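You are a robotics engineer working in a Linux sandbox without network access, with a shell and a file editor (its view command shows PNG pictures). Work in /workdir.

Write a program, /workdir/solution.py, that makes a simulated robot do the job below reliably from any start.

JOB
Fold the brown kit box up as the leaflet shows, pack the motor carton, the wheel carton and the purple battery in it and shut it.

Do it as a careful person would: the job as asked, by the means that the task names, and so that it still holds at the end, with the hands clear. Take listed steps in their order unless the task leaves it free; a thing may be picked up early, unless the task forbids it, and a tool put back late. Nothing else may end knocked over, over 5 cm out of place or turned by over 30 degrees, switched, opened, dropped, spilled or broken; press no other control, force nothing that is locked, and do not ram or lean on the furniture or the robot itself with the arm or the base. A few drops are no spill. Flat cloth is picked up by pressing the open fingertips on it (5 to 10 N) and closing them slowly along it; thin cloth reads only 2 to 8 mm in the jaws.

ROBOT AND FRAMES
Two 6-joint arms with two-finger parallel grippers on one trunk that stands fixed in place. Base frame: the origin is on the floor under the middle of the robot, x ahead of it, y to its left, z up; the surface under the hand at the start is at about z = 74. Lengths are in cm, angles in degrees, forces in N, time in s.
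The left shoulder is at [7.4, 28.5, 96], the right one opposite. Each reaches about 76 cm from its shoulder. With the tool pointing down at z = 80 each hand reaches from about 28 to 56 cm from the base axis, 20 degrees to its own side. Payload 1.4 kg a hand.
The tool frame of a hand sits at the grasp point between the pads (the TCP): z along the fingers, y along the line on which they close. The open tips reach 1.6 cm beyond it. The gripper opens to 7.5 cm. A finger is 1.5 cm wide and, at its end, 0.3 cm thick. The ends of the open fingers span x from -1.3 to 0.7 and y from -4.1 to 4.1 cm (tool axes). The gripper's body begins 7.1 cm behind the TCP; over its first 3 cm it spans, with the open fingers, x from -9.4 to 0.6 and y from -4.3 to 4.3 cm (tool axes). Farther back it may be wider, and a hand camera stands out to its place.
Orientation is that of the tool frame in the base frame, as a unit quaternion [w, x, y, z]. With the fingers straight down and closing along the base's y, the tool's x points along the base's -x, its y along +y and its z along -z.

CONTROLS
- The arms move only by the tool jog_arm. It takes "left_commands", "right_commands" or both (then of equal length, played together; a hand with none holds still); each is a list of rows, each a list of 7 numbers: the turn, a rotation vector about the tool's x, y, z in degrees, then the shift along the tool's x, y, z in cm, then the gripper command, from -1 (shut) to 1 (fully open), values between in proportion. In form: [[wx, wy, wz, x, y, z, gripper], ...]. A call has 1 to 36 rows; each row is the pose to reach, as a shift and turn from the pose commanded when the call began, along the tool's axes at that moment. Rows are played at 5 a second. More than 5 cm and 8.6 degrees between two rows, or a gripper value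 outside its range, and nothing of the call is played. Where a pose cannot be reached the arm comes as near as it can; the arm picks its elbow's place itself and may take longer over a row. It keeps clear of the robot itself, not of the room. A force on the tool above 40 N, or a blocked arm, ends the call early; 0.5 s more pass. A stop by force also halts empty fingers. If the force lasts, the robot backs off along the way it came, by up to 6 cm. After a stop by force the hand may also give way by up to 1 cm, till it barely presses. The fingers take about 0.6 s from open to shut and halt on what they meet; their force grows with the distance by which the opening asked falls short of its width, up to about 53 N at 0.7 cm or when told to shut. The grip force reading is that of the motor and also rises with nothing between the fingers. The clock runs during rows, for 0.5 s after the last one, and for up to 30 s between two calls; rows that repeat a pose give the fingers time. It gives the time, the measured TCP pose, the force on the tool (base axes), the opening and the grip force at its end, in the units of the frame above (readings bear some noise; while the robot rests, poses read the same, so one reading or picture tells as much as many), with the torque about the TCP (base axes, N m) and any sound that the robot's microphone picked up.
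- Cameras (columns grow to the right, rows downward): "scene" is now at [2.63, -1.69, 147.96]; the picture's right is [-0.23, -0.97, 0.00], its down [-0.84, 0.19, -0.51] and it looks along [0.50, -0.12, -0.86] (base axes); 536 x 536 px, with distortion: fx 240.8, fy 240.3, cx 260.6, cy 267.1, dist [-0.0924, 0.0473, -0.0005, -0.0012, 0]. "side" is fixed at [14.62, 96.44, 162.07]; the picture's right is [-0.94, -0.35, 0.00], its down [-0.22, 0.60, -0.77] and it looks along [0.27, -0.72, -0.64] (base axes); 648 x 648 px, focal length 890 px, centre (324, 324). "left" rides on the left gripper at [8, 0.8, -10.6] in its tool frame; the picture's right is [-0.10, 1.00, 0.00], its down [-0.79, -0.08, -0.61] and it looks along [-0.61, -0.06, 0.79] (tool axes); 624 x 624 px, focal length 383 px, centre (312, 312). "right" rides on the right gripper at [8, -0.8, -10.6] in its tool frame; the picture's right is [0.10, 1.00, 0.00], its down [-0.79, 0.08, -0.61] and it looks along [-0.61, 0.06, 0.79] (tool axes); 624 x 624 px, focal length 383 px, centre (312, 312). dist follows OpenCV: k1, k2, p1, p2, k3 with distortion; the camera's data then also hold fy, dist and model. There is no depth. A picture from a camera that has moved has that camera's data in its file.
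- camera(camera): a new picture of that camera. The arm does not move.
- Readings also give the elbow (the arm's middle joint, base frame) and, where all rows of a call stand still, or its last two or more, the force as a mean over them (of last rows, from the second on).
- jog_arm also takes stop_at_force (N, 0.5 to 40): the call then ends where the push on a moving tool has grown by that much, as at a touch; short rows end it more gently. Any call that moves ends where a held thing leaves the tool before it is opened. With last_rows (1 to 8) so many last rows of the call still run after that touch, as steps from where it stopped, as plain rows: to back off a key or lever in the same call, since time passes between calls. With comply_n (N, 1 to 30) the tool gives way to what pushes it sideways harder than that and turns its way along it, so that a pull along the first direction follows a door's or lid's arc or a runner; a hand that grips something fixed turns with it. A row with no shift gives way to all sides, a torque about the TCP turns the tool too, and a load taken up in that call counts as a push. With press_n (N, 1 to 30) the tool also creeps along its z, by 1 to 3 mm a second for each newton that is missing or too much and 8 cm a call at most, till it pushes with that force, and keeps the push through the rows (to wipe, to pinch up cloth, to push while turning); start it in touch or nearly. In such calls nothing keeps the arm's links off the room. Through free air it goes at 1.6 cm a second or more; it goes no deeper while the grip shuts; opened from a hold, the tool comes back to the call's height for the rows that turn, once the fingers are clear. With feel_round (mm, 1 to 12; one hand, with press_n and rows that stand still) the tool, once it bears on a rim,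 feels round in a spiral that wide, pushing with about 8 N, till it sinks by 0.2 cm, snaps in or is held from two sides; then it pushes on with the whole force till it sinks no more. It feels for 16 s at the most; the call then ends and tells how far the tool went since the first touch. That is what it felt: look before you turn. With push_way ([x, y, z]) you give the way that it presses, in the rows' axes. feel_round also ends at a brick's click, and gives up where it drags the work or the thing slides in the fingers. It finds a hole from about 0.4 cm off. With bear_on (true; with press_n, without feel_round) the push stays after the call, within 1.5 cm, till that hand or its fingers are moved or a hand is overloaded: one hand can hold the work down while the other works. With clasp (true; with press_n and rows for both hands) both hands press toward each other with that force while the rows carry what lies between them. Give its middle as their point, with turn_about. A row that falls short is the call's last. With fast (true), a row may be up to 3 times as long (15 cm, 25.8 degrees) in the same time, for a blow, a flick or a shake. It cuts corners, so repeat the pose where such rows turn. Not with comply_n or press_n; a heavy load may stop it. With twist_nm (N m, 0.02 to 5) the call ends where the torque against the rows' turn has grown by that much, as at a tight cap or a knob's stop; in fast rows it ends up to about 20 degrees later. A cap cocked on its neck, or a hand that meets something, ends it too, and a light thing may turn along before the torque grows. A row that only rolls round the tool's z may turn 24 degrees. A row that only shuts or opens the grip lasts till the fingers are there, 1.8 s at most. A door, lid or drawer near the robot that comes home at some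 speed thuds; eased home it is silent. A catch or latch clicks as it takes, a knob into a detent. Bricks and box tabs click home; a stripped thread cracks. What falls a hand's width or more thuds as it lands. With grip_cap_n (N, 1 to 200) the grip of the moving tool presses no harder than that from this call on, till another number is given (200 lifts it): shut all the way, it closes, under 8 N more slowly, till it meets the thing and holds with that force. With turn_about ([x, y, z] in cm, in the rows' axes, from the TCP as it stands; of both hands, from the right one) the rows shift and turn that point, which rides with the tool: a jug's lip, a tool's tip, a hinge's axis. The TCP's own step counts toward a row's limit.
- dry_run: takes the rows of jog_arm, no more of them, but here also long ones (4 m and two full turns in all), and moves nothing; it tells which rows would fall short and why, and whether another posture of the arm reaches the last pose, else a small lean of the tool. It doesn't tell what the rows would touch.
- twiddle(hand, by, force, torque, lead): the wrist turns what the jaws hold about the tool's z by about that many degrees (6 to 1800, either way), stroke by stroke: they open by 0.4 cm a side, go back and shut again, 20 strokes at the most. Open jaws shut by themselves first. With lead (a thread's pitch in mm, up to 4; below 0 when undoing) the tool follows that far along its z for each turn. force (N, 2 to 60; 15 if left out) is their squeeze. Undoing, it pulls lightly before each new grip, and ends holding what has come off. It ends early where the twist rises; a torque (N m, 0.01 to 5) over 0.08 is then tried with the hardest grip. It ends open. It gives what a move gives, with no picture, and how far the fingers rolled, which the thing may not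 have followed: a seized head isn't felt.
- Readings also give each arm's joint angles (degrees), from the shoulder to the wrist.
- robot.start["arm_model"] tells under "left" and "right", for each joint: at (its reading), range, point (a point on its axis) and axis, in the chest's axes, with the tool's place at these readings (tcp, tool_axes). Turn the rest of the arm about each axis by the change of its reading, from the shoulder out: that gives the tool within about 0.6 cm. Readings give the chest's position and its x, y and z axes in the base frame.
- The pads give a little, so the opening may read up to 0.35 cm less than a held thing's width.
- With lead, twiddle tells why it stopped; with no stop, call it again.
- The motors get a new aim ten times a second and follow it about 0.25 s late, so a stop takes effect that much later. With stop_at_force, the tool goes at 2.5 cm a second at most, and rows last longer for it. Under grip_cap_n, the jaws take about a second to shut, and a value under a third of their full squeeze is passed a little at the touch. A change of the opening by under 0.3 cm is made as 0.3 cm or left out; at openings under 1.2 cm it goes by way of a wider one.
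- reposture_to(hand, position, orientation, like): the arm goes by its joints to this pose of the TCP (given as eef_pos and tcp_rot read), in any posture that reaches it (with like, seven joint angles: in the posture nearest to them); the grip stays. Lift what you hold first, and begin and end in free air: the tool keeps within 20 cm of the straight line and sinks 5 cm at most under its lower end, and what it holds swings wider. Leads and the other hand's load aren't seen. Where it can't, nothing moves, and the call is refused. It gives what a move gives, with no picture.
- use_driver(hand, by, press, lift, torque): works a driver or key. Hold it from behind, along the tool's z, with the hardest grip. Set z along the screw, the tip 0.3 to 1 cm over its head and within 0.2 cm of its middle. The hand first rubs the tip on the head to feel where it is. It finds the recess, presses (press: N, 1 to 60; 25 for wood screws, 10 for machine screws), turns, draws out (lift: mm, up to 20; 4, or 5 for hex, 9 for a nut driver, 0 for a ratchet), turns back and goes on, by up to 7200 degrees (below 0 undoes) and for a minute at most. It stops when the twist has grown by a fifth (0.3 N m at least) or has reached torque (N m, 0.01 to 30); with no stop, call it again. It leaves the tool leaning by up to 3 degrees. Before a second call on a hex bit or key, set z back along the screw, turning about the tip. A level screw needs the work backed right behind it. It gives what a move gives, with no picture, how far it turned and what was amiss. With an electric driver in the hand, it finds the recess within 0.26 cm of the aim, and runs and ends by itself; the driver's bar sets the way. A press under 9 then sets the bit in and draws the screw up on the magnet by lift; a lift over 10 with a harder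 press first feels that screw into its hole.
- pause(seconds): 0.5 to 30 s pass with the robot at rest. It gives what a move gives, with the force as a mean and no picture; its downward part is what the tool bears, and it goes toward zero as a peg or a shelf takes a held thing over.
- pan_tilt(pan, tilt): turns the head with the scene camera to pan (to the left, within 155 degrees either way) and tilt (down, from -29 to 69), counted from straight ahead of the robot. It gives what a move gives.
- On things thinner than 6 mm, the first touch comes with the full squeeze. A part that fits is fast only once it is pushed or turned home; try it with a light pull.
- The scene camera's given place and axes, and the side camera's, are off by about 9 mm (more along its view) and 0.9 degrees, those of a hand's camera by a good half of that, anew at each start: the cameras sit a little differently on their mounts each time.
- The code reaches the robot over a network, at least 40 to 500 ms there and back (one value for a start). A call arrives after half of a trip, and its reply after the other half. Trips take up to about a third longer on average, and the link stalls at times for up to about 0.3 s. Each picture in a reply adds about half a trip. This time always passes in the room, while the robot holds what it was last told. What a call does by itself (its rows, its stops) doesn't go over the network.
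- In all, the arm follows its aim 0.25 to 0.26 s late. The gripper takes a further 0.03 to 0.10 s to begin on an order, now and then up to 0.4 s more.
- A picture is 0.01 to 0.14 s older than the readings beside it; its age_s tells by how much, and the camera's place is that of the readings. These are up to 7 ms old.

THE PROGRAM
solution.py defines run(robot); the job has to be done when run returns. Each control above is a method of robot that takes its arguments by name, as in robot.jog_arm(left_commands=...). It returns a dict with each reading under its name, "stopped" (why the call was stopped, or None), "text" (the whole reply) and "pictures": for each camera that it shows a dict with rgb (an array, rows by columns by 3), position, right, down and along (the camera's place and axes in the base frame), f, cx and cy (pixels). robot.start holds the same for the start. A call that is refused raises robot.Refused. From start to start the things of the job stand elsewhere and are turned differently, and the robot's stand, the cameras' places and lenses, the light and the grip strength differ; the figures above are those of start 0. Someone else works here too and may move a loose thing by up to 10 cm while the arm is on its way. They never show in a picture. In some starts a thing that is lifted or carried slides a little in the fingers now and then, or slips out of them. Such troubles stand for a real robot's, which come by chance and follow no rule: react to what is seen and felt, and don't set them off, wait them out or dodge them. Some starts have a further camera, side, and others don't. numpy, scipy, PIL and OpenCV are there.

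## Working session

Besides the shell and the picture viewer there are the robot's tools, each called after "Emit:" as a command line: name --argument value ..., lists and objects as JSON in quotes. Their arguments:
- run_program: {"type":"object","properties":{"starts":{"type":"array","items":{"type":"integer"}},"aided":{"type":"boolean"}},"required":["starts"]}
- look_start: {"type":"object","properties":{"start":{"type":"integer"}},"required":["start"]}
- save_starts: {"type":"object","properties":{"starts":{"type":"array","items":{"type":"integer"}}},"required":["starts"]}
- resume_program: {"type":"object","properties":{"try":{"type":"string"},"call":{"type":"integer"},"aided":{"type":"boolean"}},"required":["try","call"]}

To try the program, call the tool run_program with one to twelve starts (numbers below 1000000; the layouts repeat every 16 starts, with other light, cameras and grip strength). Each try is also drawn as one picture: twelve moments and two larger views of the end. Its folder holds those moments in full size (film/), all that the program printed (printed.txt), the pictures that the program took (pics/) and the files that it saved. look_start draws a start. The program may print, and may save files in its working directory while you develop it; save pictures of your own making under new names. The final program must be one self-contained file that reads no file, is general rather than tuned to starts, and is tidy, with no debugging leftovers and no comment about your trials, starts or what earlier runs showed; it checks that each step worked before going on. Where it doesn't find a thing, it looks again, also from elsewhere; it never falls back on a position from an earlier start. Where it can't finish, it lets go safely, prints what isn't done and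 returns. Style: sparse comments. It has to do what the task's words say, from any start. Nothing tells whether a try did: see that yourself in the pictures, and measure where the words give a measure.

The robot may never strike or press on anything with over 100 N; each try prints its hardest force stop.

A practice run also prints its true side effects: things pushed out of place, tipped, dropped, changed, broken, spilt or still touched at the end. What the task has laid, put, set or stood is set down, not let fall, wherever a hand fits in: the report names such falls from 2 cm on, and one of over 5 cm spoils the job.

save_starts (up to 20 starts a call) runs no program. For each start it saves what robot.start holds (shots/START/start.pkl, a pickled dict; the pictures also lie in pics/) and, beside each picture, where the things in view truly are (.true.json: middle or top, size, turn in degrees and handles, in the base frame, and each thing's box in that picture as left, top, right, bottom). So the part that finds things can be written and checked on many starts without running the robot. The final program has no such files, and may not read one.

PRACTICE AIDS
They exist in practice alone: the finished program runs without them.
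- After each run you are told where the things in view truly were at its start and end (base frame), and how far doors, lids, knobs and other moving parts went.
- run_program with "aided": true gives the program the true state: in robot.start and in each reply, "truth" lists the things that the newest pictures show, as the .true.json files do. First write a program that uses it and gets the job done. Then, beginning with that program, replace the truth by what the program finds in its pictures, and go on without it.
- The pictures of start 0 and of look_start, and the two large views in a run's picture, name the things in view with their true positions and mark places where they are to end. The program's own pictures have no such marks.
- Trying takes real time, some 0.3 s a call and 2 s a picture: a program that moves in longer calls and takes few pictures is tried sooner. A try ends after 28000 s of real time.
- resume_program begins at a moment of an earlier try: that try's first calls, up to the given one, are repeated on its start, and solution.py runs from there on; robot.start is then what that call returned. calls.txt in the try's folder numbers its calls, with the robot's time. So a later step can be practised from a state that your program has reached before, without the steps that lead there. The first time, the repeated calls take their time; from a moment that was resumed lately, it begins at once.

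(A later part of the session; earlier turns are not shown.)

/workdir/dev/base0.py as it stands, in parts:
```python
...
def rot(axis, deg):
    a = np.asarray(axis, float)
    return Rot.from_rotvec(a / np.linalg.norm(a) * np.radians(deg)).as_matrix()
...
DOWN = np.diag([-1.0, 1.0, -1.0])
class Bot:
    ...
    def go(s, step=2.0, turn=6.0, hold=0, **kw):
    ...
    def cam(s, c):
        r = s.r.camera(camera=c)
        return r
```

```bash
cd /workdir; ls -R runs/002_start0; cat runs/002_start0/calls.txt; cut -c1-400 runs/002_start0/printed.txt | head -150
```

```text
runs/002_start0:
calls.txt
film
film.png
pics
printed.txt
solution.py

runs/002_start0/film:
00_0s.png
01_5s.png
02_5s.png
03_13s.png
04_13s.png
05_18s.png
06_18s.png
07_23s.png
08_23s.png
09_23s.png
10_23s.png
11_25s.png

runs/002_start0/pics:
000_left.json
000_left.png
000_right.json
000_right.png
000_scene.json
000_scene.png
000_side.json
000_side.png
002_left.json
002_left.png
005_left.json
005_left.png
007_left.json
007_left.png
009_left.json
009_left.png
012_left.json
012_left.png
014_left.json
014_left.png
017_left.json
017_left.png
020_scene.json
020_scene.png
1 2.4 s jog_arm
2 2.5 s camera
3 5.2 s jog_arm
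4 5.2 s camera
5 6.9 s jog_arm
6 7.0 s camera
7 9.2 s jog_arm
8 9.3 s camera
9 12.7 s jog_arm
10 12.8 s camera
11 15.0 s jog_arm
12 15.1 s camera
13 18.2 s jog_arm
14 18.2 s camera
15 23.3 s jog_arm
16 23.4 s camera
17 23.5 s dry_run
18 23.6 s dry_run
19 24.7 s pause
clock: 2.4
left_eef_pos: [41.16, 8.05, 100.31]
left_tcp_rot: [0.167, -0.006, 0.986, -0.005]
left_force: [-6.8, 4.5, -3.6]
left_moment: [-0.03, 0.1, 0.02]
left_finger_gap: 7.5
left_gripper_force: 0.1
left_joint angles: [32.8, 25.5, 0.0, 67.4, 70.6, 99.9, 32.0]
left_elbow: [17.21, 22.79, 119.82]
right_eef_pos: [31.23, -24.08, 95.03]
right_tcp_rot: [-0.001, -0.003, 1.0, 0.005]
right_force: [-0.2, -1.3, 0.2]
right_moment: [0.0, -0.01, 0.03]
right_finger_gap: 7.5
right_gripper_force: 0.0
right_joint angles: [11.0, 6.9, 0.0, 104.0, 69.0, 89.4, 10.7]
right_elbow: [11.1, -29.0, 122.2]
left joints allow a turn about the tool's z of: [150.0, -80.0]
chest position: [0.01, -0.02, 96.0]
chest axes: [[1.0, 0.0, 0.0], [0.0, 1.0, 0.0], [0.0, 0.0, 1.0]]
head pan, tilt: [-13.1, 59.1]
['stopped', 'text', 'clock', 'left_eef_pos', 'left_tcp_rot', 'left_force', 'left_moment', 'left_finger_gap', 'left_gripper_force', 'left_joint angles', 'left_elbow', 'right_eef_pos', 'right_tcp_rot', 'right_force', 'right_moment', 'right_finger_gap', 'right_gripper_force', 'right_joint angles', 'right_elbow', "left joints allow a turn about the tool's z of", 'chest position', 'chest axes', 'head p
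left err [-0.84  0.05  0.31] [-0.68  0.77  0.58]
right err [ 0.01 -0.01  0.  ] [0. 0. 0.]
taken ['stopped', 'text', 'taken', 'truth', 'pictures']
[{'name': 'brown kit box', 'centre': [47.5, 4.8, 74.1], 'size': [18.3, 17.3, 0.3], 'yaw': 3.0, 'tilt': 0, 'foot_top_z': [74.0, 74.3]}, {'name': 'motor carton', 'centre': [43.5, -32.7, 75.9], 'size': [6.2, 3.2, 3.0], 'yaw': 139.0, 'tilt': 0, 'foot_top_z': [74.4, 77.4]}, {'name': 'brown kit box inside', 'top': [47.5, 5.0, 74.3], 'size': [15.6, 13.6], 'yaw': 3.0}, {'name': 'wheel carton', 'centre': [
clock: 5.2
left_eef_pos: [57.45, 7.63, 97.96]
left_tcp_rot: [0.596, 0.004, 0.803, -0.006]
left_force: [0.4, -0.4, 2.5]
left_moment: [-0.01, 0.09, -0.03]
left_finger_gap: 7.5
left_gripper_force: 0.1
left_joint angles: [31.0, 24.8, 0.0, 103.6, -19.0, 118.7, 9.9]
left_elbow: [17.19, 23.3, 120.02]
right_eef_pos: [31.23, -24.08, 95.03]
right_tcp_rot: [-0.001, -0.003, 1.0, 0.005]
right_force: [0.7, -0.3, -0.3]
right_moment: [-0.01, 0.02, 0.0]
right_finger_gap: 7.5
right_gripper_force: 0.0
right_joint angles: [11.0, 6.9, 0.0, 104.0, 69.0, 89.4, 10.7]
right_elbow: [11.1, -29.0, 122.2]
left joints allow a turn about the tool's z of: [120.0, -110.0]
chest position: [0.01, -0.02, 96.0]
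chest axes: [[1.0, 0.0, 0.0], [0.0, 1.0, 0.0], [0.0, 0.0, 1.0]]
head pan, tilt: [-13.1, 59.1]
['stopped', 'text', 'clock', 'left_eef_pos', 'left_tcp_rot', 'left_force', 'left_moment', 'left_finger_gap', 'left_gripper_force', 'left_joint angles', 'left_elbow', 'right_eef_pos', 'right_tcp_rot', 'right_force', 'right_moment', 'right_finger_gap', 'right_gripper_force', 'right_joint angles', 'right_elbow', "left joints allow a turn about the tool's z of", 'chest position', 'chest axes', 'head p
left err [-0.55 -0.37 -0.04] [-0.27  1.83 -0.78]
right err [ 0.01 -0.01  0.  ] [0. 0. 0.]
clock: 6.9
left_eef_pos: [61.97, 14.11, 92.4]
left_tcp_rot: [0.669, -0.006, 0.744, 0.002]
left_force: [1.5, -0.3, 2.0]
left_moment: [0.0, 0.1, 0.04]
left_finger_gap: 7.5
left_gripper_force: 0.0
left_joint angles: [21.9, 36.7, 0.0, 111.9, -52.0, 112.5, 2.8]
left_elbow: [22.49, 23.4, 117.22]
right_eef_pos: [31.22, -24.08, 95.03]
right_tcp_rot: [-0.001, -0.003, 1.0, 0.005]
right_force: [0.4, -0.1, 0.3]
right_moment: [0.0, 0.02, 0.01]
right_finger_gap: 7.5
right_gripper_force: 0.1
right_joint angles: [11.0, 6.9, 0.0, 104.0, 69.0, 89.4, 10.7]
right_elbow: [11.1, -29.0, 122.2]
left joints allow a turn about the tool's z of: [120.0, -110.0]
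chest position: [0.01, -0.02, 96.0]
chest axes: [[1.0, 0.0, 0.0], [0.0, 1.0, 0.0], [0.0, 0.0, 1.0]]
head pan, tilt: [-13.1, 59.1]
['stopped', 'text', 'clock', 'left_eef_pos', 'left_tcp_rot', 'left_force', 'left_moment', 'left_finger_gap', 'left_gripper_force', 'left_joint angles', 'left_elbow', 'right_eef_pos', 'right_tcp_rot', 'right_force', 'right_moment', 'right_finger_gap', 'right_gripper_force', 'right_joint angles', 'right_elbow', "left joints allow a turn about the tool's z of", 'chest position', 'chest axes', 'head p
left err [-0.03  0.11  0.4 ] [-0.3   1.08  0.66]
right err [ 0.   -0.01  0.  ] [0. 0. 0.]
clock: 9.2
left_eef_pos: [61.94, -2.06, 93.3]
left_tcp_rot: [0.685, 0.004, 0.729, -0.012]
left_force: [-6.6, 4.7, 1.3]
left_moment: [0.01, -0.11, 0.02]
left_finger_gap: 7.5
left_gripper_force: 0.1
left_joint angles: [38.6, 49.8, 0.0, 86.9, -42.4, 127.2, 3.4]
left_elbow: [23.31, 16.2, 113.01]
right_eef_pos: [31.22, -24.08, 95.03]
right_tcp_rot: [-0.001, -0.003, 1.0, 0.005]
right_force: [0.5, -0.4, 0.0]
right_moment: [0.02, -0.02, -0.02]
right_finger_gap: 7.5
right_gripper_force: 0.0
right_joint angles: [11.0, 6.9, 0.0, 104.1, 69.0, 89.4, 10.7]
right_elbow: [11.1, -29.0, 122.2]
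left joints allow a turn about the tool's z of: [120.0, -110.0]
chest position: [0.01, -0.02, 96.0]
chest axes: [[1.0, 0.0, 0.0], [0.0, 1.0, 0.0], [0.0, 0.0, 1.0]]
head pan, tilt: [-13.1, 59.1]
['stopped', 'text', 'clock', 'left_eef_pos', 'left_tcp_rot', 'left_force', 'left_moment', 'left_finger_gap', 'left_gripper_force', 'left_joint angles', 'left_elbow', 'right_eef_pos', 'right_tcp_rot', 'right_force', 'right_moment', 'right_finger_gap', 'right_gripper_force', 'right_joint angles', 'right_elbow', "left joints allow a turn about the tool's z of", 'chest position', 'chest axes', 'head p
left err [-0.06 -0.06  1.3 ] [-0.7  -1.44 -1.27]
right err [ 0.   -0.01  0.  ] [0. 0. 0.]
clock: 12.7
left_eef_pos: [42.23, 9.86, 98.97]
left_tcp_rot: [0.302, 0.006, 0.953, 0.011]
left_force: [-0.6, -0.7, -1.5]
left_moment: [0.01, -0.07, -0.04]
left_finger_gap: 7.5
left_gripper_force: 0.1
left_joint angles: [34.1, 12.4, 0.0, 92.0, 45.8, 109.6, 28.0]
left_elbow: [12.3, 25.72, 121.8]
right_eef_pos: [31.22, -24.08, 95.03]
right_tcp_rot: [-0.001, -0.003, 1.0, 0.005]
right_force: [0.1, 0.7, 0.7]
right_moment: [-0.01, 0.0, -0.01]
right_finger_gap: 7.5
right_gripper_force: 0.0
right_joint angles: [11.0, 6.9, 0.0, 104.1, 69.0, 89.4, 10.7]
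right_elbow: [11.1, -29.0, 122.2]
left joints allow a turn about the tool's z of: [150.0, -90.0]
chest position: [0.01, -0.02, 96.0]
chest axes: [[1.0, 0.0, 0.0], [0.0, 1.0, 0.0], [0.0, 0.0, 1.0]]
head pan, tilt: [-13.1, 59.1]
['stopped', 'text', 'clock', 'left_eef_pos', 'left_tcp_rot', 'left_force', 'left_moment', 'left_finger_gap', 'left_gripper_force', 'left_joint angles', 'left_elbow', 'right_eef_pos', 'right_tcp_rot', 'right_force', 'right_moment', 'right_finger_gap', 'right_gripper_force', 'right_joint angles', 'right_elbow', "left joints allow a turn about the tool's z of", 'chest position', 'chest axes', 'head p
left err [ 0.23 -0.14 -1.03] [ 1.41 -0.17 -0.28]
right err [ 0.   -0.01  0.  ] [0. 0. 0.]
clock: 15.0
left_eef_pos: [41.89, 24.1, 94.44]
left_tcp_rot: [0.286, -0.009, 0.958, 0.009]
left_force: [5.5, -2.5, 0.6]
left_moment: [0.05, 0.11, 0.11]
left_finger_gap: 7.5
left_gripper_force: 0.0
left_joint angles: [11.5, 0.9, 0.0, 115.2, 31.3, 97.5, 10.3]
left_elbow: [8.4, 29.49, 122.41]
right_eef_pos: [31.22, -24.08, 95.03]
right_tcp_rot: [-0.001, -0.003, 1.0, 0.005]
right_force: [-0.3, -0.6, 0.3]
right_moment: [0.0, 0.03, -0.02]
right_finger_gap: 7.5
right_gripper_force: 0.1
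right_joint angles: [11.0, 6.9, 0.0, 104.1, 69.0, 89.4, 10.7]
right_elbow: [11.1, -29.0, 122.2]
left joints allow a turn about the tool's z of: [130.0, -110.0]
chest position: [0.01, -0.02, 96.0]
chest axes: [[1.0, 0.0, 0.0], [0.0, 1.0, 0.0], [0.0, 0.0, 1.0]]
head pan, tilt: [-13.1, 59.1]
['stopped', 'text', 'clock', 'left_eef_pos', 'left_tcp_rot', 'left_force', 'left_moment', 'left_finger_gap', 'left_gripper_force', 'left_joint angles', 'left_elbow', 'right_eef_pos', 'right_tcp_rot', 'right_force', 'right_moment', 'right_finger_gap', 'right_gripper_force', 'right_joint angles', 'right_elbow', "left joints allow a turn about the tool's z of", 'chest position', 'chest axes', 'head p
left err [-0.11  0.1  -0.56] [0.67 1.76 1.29]
right err [ 0.   -0.01  0.  ] [0. 0. 0.]
clock: 18.2
left_eef_pos: [42.03, -0.12, 95.43]
left_tcp_rot: [0.305, 0.006, 0.952, -0.012]
left_force: [-3.8, 4.9, -1.7]
```

View /workdir/runs/002_start0/film.png

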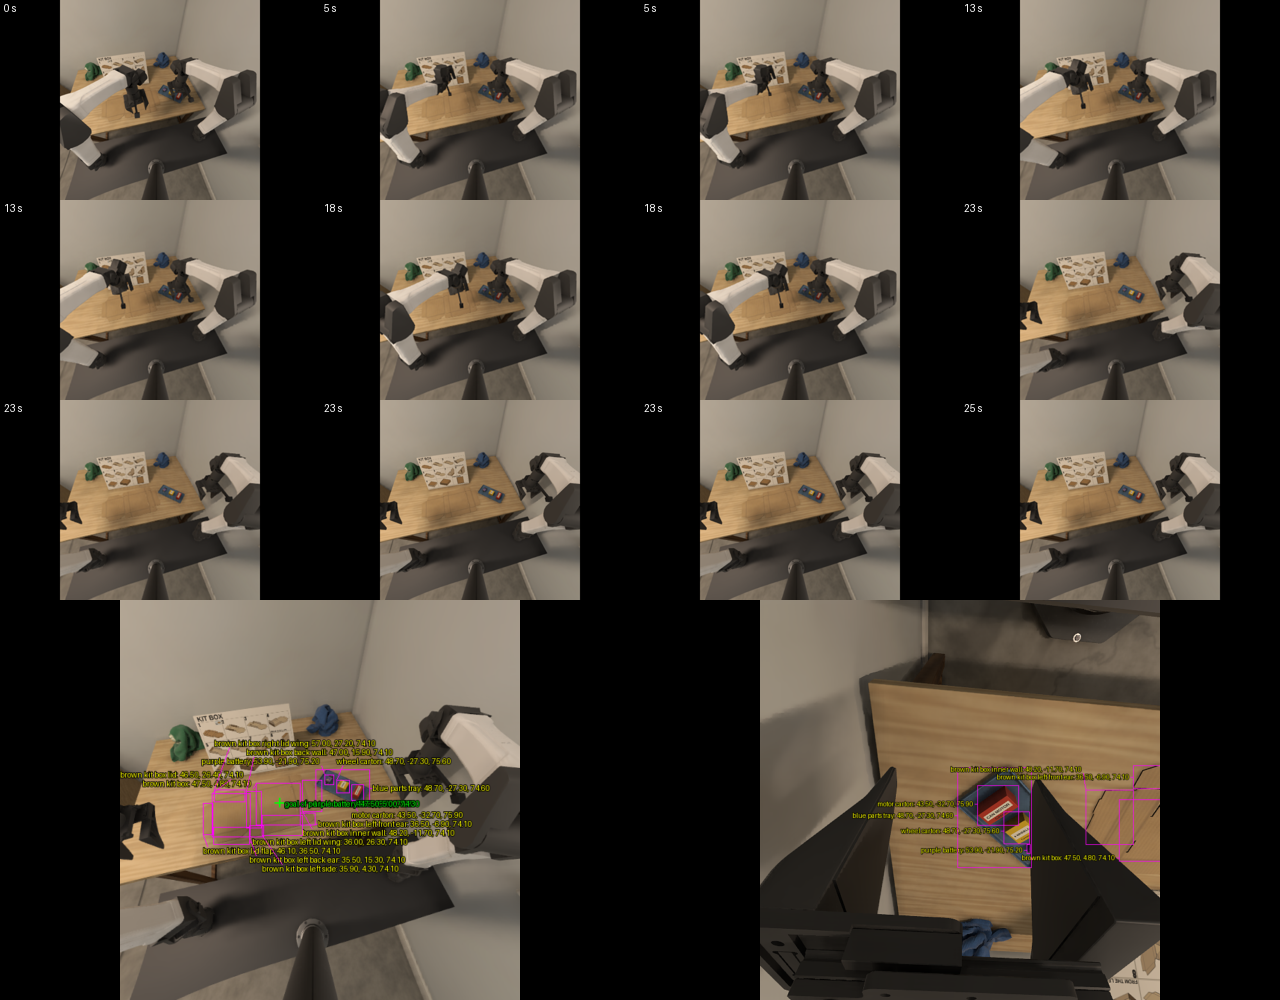

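```bash
cd /workdir; cat > dev/mont.py <<'EOF'
import sys, glob, cv2, numpy as np, os
def mont(files, out, cols=3, sz=None, flip=False):
    ims=[]
    for f in files:
        im=cv2.imread(f)
        if flip and ('left' in f or 'right' in f): im=im[::-1,::-1].copy()
        s=sz or 624
        im=cv2.resize(im,(s,int(s*im.shape[0]/im.shape[1])),interpolation=cv2.INTER_AREA if im.shape[1]>=s else cv2.INTER_CUBIC)
        if im.shape[0]!=s:
            c=np.zeros((s,s,3),np.uint8); h=min(s,im.shape[0]); c[:h]=im[:h]; im=c
        cv2.putText(im,os.path.basename(f)[:-4],(5,18),0,0.55,(0,255,255),1)
        ims.append(im)
    while len(ims)%cols: ims.append(np.zeros_like(ims[0]))
    cv2.imwrite(out,np.vstack([np.hstack(ims[i:i+cols]) for i in range(0,len(ims),cols)]))
if __name__=='__main__':
    mont(sys.argv[4:], sys.argv[1], int(sys.argv[2]), int(sys.argv[3]))
EOF
python3 dev/mont.py tmp/a.png 3 624 runs/002_start0/pics/0{02,12,14,17}_left.png runs/002_start0/pics/020_scene.png runs/002_start0/pics/005_left.png; grep -n -A3 "dry\|would\|Row\|row" runs/002_start0/printed.txt | cut -c1-600 | head -30
```

```text
26:[{'name': 'brown kit box', 'centre': [47.5, 4.8, 74.1], 'size': [18.3, 17.3, 0.3], 'yaw': 3.0, 'tilt': 0, 'foot_top_z': [74.0, 74.3]}, {'name': 'motor carton', 'centre': [43.5, -32.7, 75.9], 'size': [6.2, 3.2, 3.0], 'yaw': 139.0, 'tilt': 0, 'foot_top_z': [74.4, 77.4]}, {'name': 'brown kit box inside', 'top': [47.5, 5.0, 74.3], 'size': [15.6, 13.6], 'yaw': 3.0}, {'name': 'wheel carton', 'centre': [48.7, -27.3, 75.6], 'size': [4.4, 4.4, 2.4], 'yaw': 139.0, 'tilt': 0, 'foot_top_z': [74.4, 76.8]}, {'name': 'purple battery', 'centre': [53.9, -21.9, 75.2], 'size': [4.8, 2.6, 1.7], 'yaw': 134.0, '
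27-clock: 5.2
28-left_eef_pos: [57.45, 7.63, 97.96]
29-left_tcp_rot: [0.596, 0.004, 0.803, -0.006]
--
196:left hand would fall short: row 1 (row 1: joint 4 at its end (1 is at the shoulder); short by 44.6 cm and 0.0 degrees; no clear posture reaches the last pose from here)
197:{'stopped': None, 'text': 'left hand would fall short: row 1 (row 1: joint 4 at its end (1 is at the shoulder); short by 44.6 cm and 0.0 degrees; no clear posture reaches the last pose from here)', 'left hand would fall short': 'row 1 (row 1: joint 4 at its end (1 is at the shoulder); short by 44.6 cm and 0.0 degrees; no clear posture reaches the last pose from here)', 'truth': [{'name': 'brown kit box', 'centre': [47.5, 4.8, 74.1], 'size': [18.3, 17.3, 0.3], 'yaw': 3.0, 'tilt': 0, 'foot_top_z': [74.0, 74.3]}, {'name': 'motor carton', 'centre': [43.5, -32.7, 75.9], 'size': [6.2, 3.2, 3.0],
198:{'stopped': None, 'text': 'clock: 24.7\nleft_eef_pos: [24.88, 39.82, 99.98]\nleft_tcp_rot: [0.002, -0.004, 1.0, 0.001]\nleft_force: [-2.5, -2.2, -3.4]\nleft_mean force: [-3.71, -2.14, -3.02]\nleft_moment: [0.04, -0.06, 0.03]\nleft_finger_gap: 7.5\nleft_gripper_force: 0.1\nleft_joint angles: [-22.9, -4.3, 0.0, 104.3, 79.8, 90.0, -22.4]\nleft_elbow: [6.01, 30.0, 122.31]\nright_eef_pos: [24.9, -39.89, 99.38]\nright_tcp_rot: [-0.011, 0.001, 1.0, 0.003]\nright_force: [-0.4, 1.3, -3.3]\nright_mean force: [0.24, 1.04, -3.3]\nright_moment: [-0.01, -0.05, -0.07]\nright_finger_gap: 7.5\nright_grippe
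```

View /workdir/tmp/a.png

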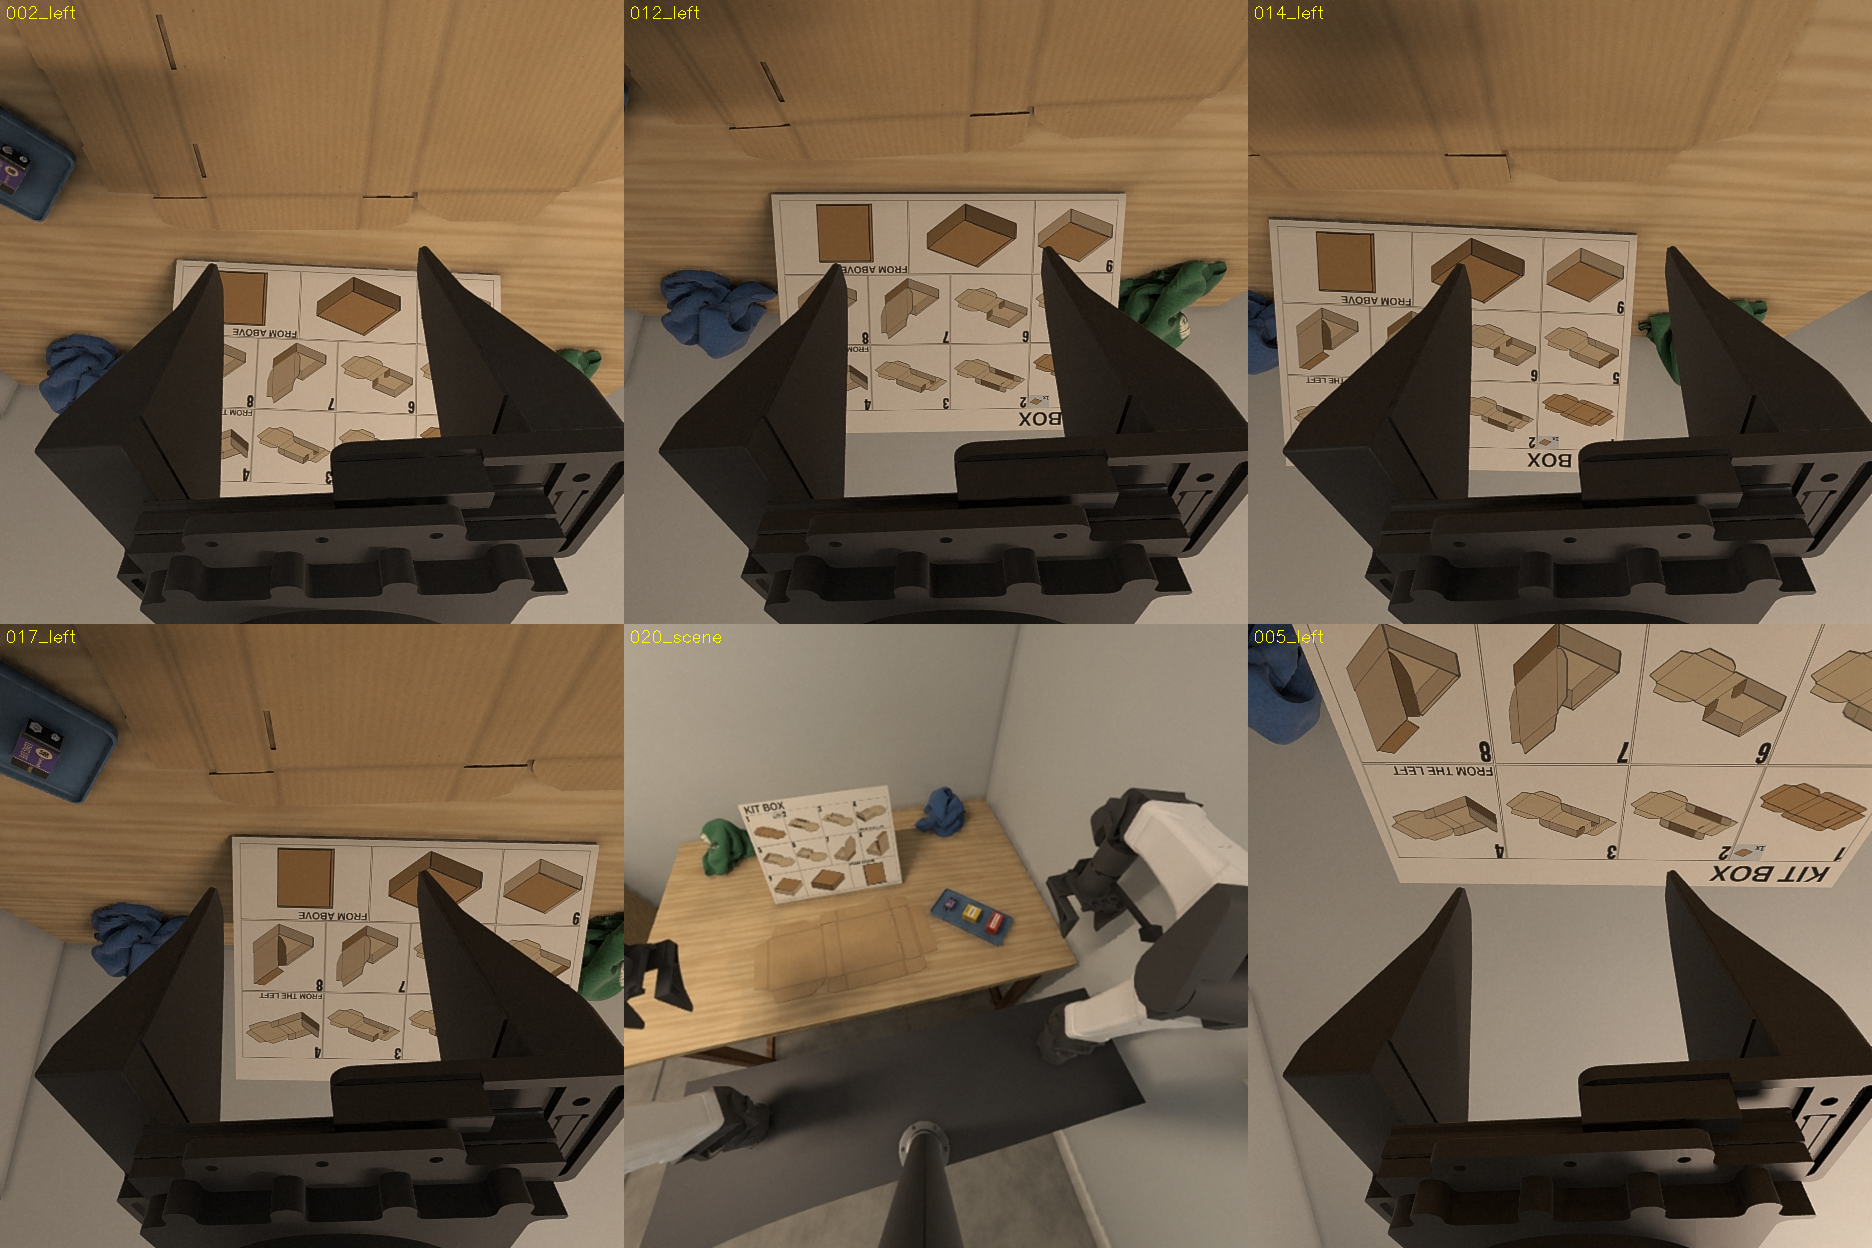

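```bash
cd /workdir; python3 -c "
import cv2, numpy as np
a=[cv2.imread(f'runs/002_start0/pics/00{i}_left.png')[:300][::-1,::-1] for i in (5,7,9)]
cv2.imwrite('tmp/a.png',cv2.resize(np.vstack(a[:2]),None,fx=2.6,fy=2.6,interpolation=cv2.INTER_CUBIC))
"
```

```text
(no output)
```

View /workdir/tmp/a.png

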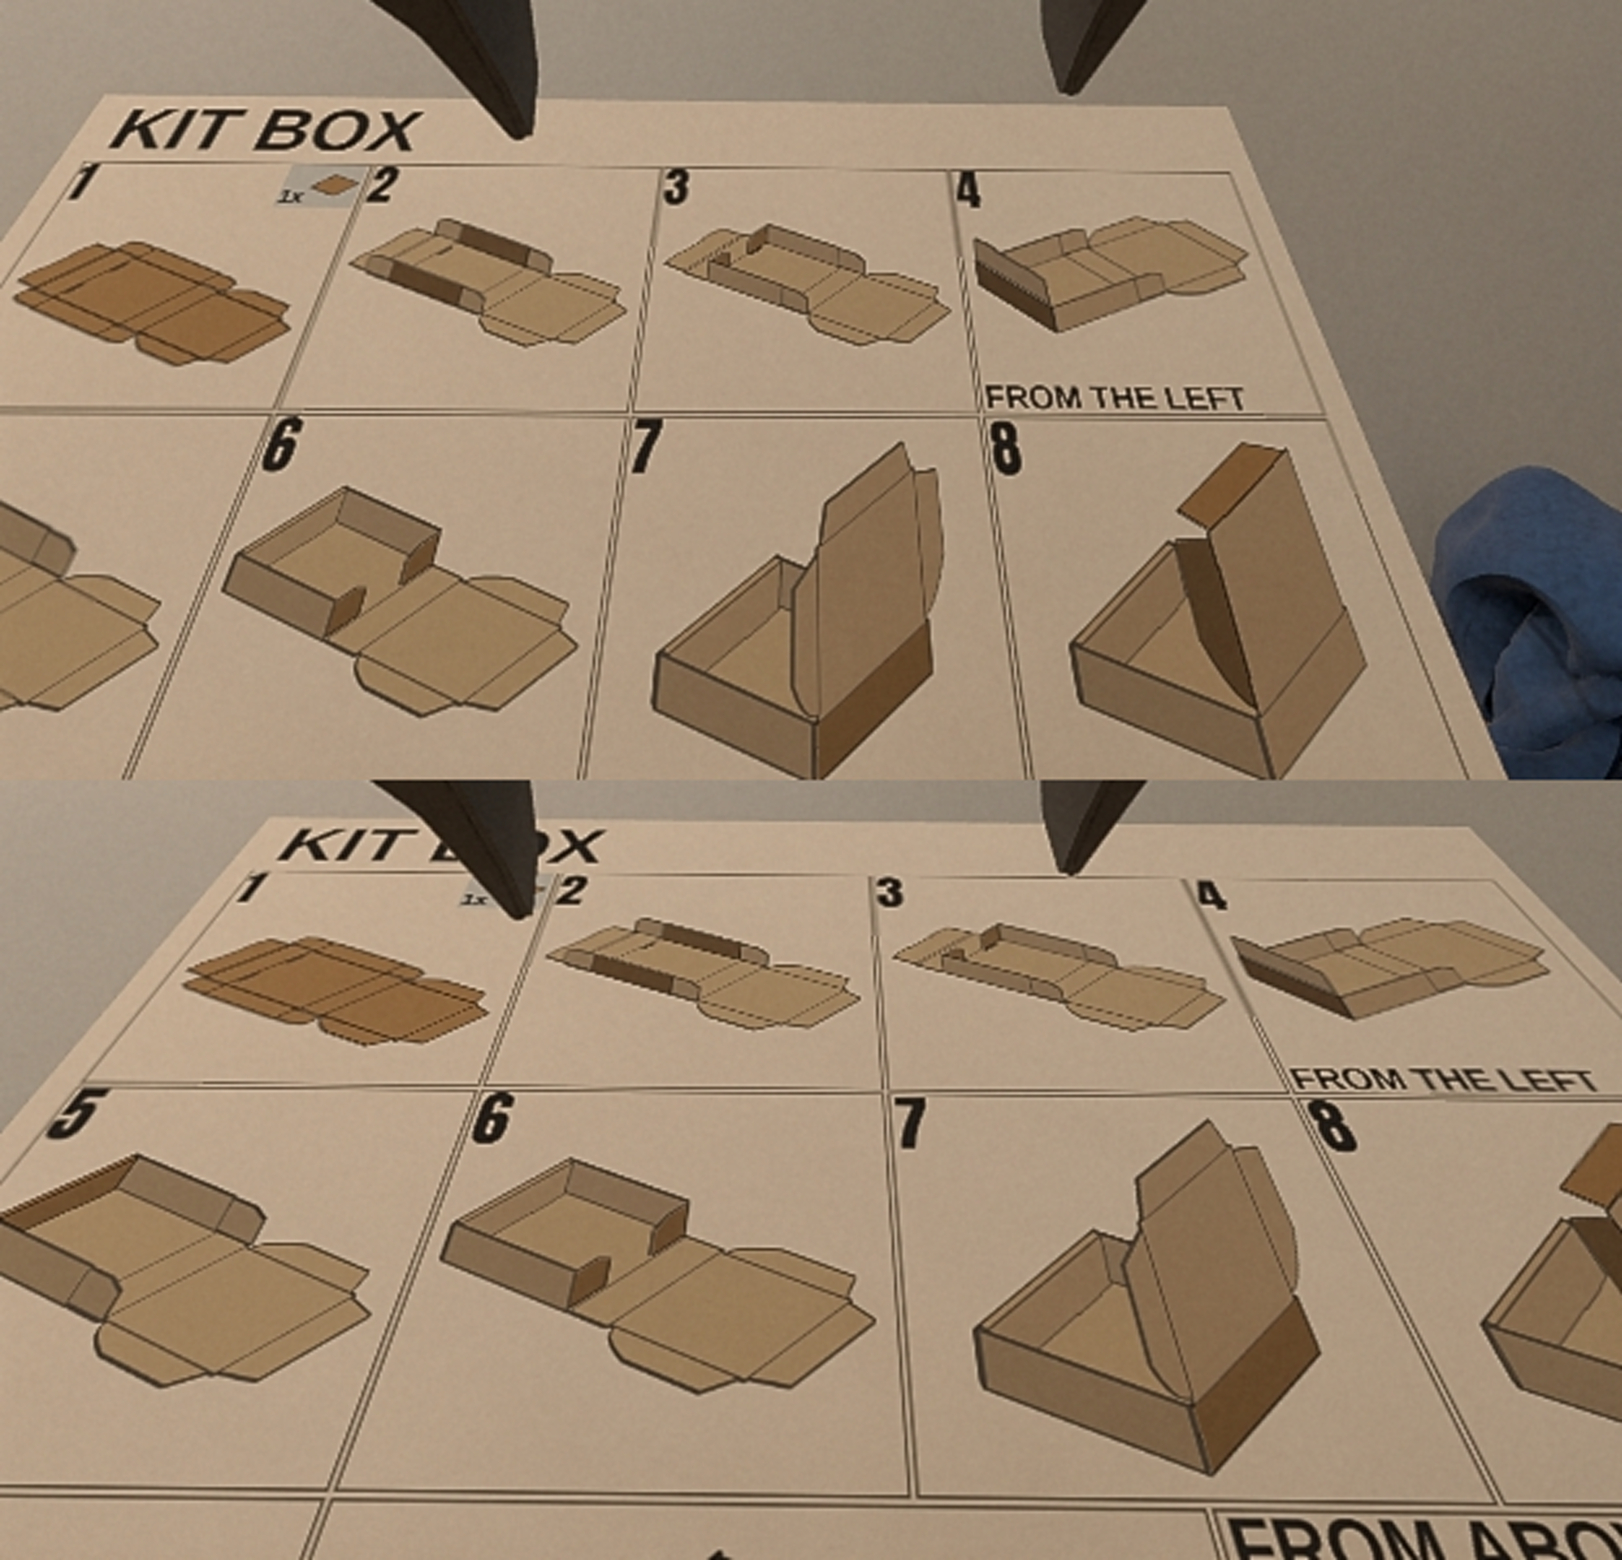

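```bash
cd /workdir; cat > dev/e2.py <<'EOF'
def run(robot):
    b = Bot(robot)
    out = []
    def snap(c):
        r = b.cam(c)
        out.append((c, r['pictures'][c], {k: v for k, v in b.last.items() if k != 'pictures'}, r.get('truth')))
    P = lambda *a: np.array(a, float)
    # blank from above
    for p, tilt in (((36, 5, 92), 10), ((40, -5, 86), 15), ((40, 14, 86), 15), ((38, 28, 86), 15), ((50, -5, 86), 15), ((50, 14, 86), 15), ((50, 28, 86), 15)):
        b.go(left=(P(*p), rot(Y, tilt) @ DOWN, -1), hold=2); snap('left')
    # look at the right hand with the left camera
    b.go(left=(P(38, 22, 98), DOWN, 1))
    RL = rot(X, -50) @ rot(Z, -90) @ DOWN
    b.go(left=(P(38, 14, 92), RL, 1), right=(P(40, -12, 88), DOWN, 1), hold=2); snap('left'); snap('side')
    for yaw in (45, 90):
        b.go(right=(P(40, -12, 88), rot(Z, yaw) @ DOWN, 1), hold=2); snap('left')
    b.go(right=(P(40, -12, 88), rot(Z, 90) @ DOWN, -1), hold=4); snap('left')
    for yaw in (45, 0, -45, -80):
        b.go(right=(P(40, -12, 88), rot(Z, yaw) @ DOWN, -1), hold=2); snap('left')
    b.go(right=(P(40, -12, 88), rot(Z, -80) @ DOWN, 1), hold=4); snap('left')
    b.go(right=(P(40, -12, 88), rot(X, 60) @ DOWN, 1), hold=4); snap('left'); snap('right')
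    b.go(right=(P(40, -12, 88), rot(X, 60) @ DOWN, -1), hold=4); snap('left'); snap('right')
    pickle.dump(out, open('e2.pkl', 'wb'))
EOF
cat dev/base0.py dev/e2.py > solution.py
```

```text
(no output)
```

Emit:
run_program --starts '[0]' --aided true

```text
start 0: the program ran to its end; ended at 52 s after 40 calls; force stops 0; side effects: none; picture: runs/003_start0/film.png
truly, at the start (base frame, cm): brown kit box middle [47.5, 4.8, 74.1], turned 3.0 degrees; motor carton middle [43.5, -32.7, 75.9], turned 139.0 degrees; brown kit box inside top [47.5, 5.0, 74.3], turned 3.0 degrees; wheel carton middle [48.7, -27.3, 75.6], turned 139.0 degrees; purple battery middle [53.9, -21.9, 75.2], turned 134.0 degrees; brown kit box left side middle [35.9, 4.3, 74.1], turned to 0.0 degrees (shut 90.0, open 0.0); brown kit box left front ear middle [36.5, -6.9, 74.1], turned to -0.0 degrees (shut 90.0, open 0.0); brown kit box left back ear middle [35.5, 15.3, 74.1], turned to 0.0 degrees (shut 90.0, open 0.0); blue parts tray middle [48.7, -27.3, 74.6], turned 137.0 degrees; brown kit box inner wall middle [48.2, -11.7, 74.1], turned to 0.0 degrees (shut 90.0, open 0.0); brown kit box wall top middle [48.1, -9.0, 74.1], turned to -0.0 degrees (shut 90.0, open 0.0); brown kit box front wall middle [48.0, -6.2, 74.1], turned to -0.0 degrees (shut 90.0, open 0.0); brown kit box back wall middle [47.0, 15.9, 74.1], turned to -0.0 degrees (shut 90.0, open 0.0); brown kit box left lid wing middle [36.0, 26.3, 74.1], turned to 0.0 degrees (shut 90.0, open 0.0); brown kit box lid middle [46.5, 26.4, 74.1], turned to 0.0 degrees (shut 90.0, open 0.0); brown kit box right side middle [59.0, 5.3, 74.1], turned to 0.0 degrees (shut 90.0, open 0.0)
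truly, at the end (base frame, cm): brown kit box middle [47.5, 4.8, 74.1], turned 3.0 degrees; motor carton middle [43.5, -32.7, 75.9], turned 139.0 degrees; brown kit box inside top [47.5, 5.0, 74.3], turned 3.0 degrees; wheel carton middle [48.7, -27.3, 75.6], turned 139.0 degrees; purple battery middle [53.9, -21.9, 75.2], turned 134.0 degrees; brown kit box left front ear middle [36.5, -6.9, 74.1], turned to -0.0 degrees (shut 90.0, open 0.0); brown kit box inner wall middle [48.2, -11.7, 74.1], turned to 0.0 degrees (shut 90.0, open 0.0); brown kit box wall top middle [48.1, -9.0, 74.1], turned to -0.0 degrees (shut 90.0, open 0.0); brown kit box front wall middle [48.0, -6.2, 74.1], turned to -0.0 degrees (shut 90.0, open 0.0); brown kit box left side middle [35.9, 4.3, 74.1], turned to 0.0 degrees (shut 90.0, open 0.0); blue parts tray middle [48.7, -27.3, 74.6], turned 137.0 degrees; brown kit box left lid wing middle [36.0, 26.3, 74.1], turned to 0.0 degrees (shut 90.0, open 0.0); brown kit box right front ear middle [59.5, -5.9, 74.1], turned to -0.0 degrees (shut 90.0, open 0.0); brown kit box lid flap middle [46.1, 36.5, 74.1], turned to 0.0 degrees (shut 90.0, open 0.0); brown kit box lid middle [46.5, 26.4, 74.1], turned to 0.0 degrees (shut 90.0, open 0.0); brown kit box left back ear middle [35.5, 15.3, 74.1], turned to 0.0 degrees (shut 90.0, open 0.0)
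truly, parts that move: brown kit box left side turns from 90 (shut) to 0 (open) degrees: 0 at the start, 0 to 0 on the way, 0 at the end; brown kit box left front ear turns from 90 (shut) to 0 (open) degrees: -0 at the start, -0 to -0 on the way, -0 at the end; brown kit box left back ear turns from 90 (shut) to 0 (open) degrees: 0 at the start, 0 to 0 on the way, 0 at the end; brown kit box inner wall turns from 90 (shut) to 0 (open) degrees: 0 at the start, 0 to 0 on the way, 0 at the end; brown kit box wall top turns from 90 (shut) to 0 (open) degrees: -0 at the start, -0 to -0 on the way, -0 at the end; brown kit box front wall turns from 90 (shut) to 0 (open) degrees: -0 at the start, -0 to -0 on the way, -0 at the end; brown kit box back wall turns from 90 (shut) to 0 (open) degrees: -0 at the start, -0 to -0 on the way, -0 at the end; brown kit box left lid wing turns from 90 (shut) to 0 (open) degrees: 0 at the start, 0 to 0 on the way, 0 at the end
```

```bash
cd /workdir; ls runs/*; ls runs/003*/pics
```

```text
runs/002_start0:
calls.txt
film
film.png
pics
printed.txt
solution.py

runs/003_start0:
calls.txt
e2.pkl
film
film.png
pics
printed.txt
solution.py
000_left.json
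000_left.png
000_right.json
000_right.png
000_scene.json
000_scene.png
000_side.json
000_side.png
002_left.json
002_left.png
004_left.json
004_left.png
007_left.json
007_left.png
009_left.json
009_left.png
012_left.json
012_left.png
014_left.json
014_left.png
017_left.json
017_left.png
021_left.json
021_left.png
022_side.json
022_side.png
024_left.json
024_left.png
027_left.json
027_left.png
029_left.json
029_left.png
031_left.json
031_left.png
034_left.json
034_left.png
036_left.json
036_left.png
039_left.json
039_left.png
041_left.json
041_left.png
044_left.json
044_left.png
045_right.json
045_right.png
047_left.json
047_left.png
048_right.json
048_right.png
```

```bash
cd /workdir; P=runs/003_start0/pics; python3 dev/mont.py tmp/a.png 3 624 $P/0{02,04,07,09,12,14}_left.png;  python3 dev/mont.py tmp/b.png 4 500 $P/0{21,24,27,29,31,34,36,39,41,44,47}_left.png $P/022_side.png
```

```text
(no output)
```

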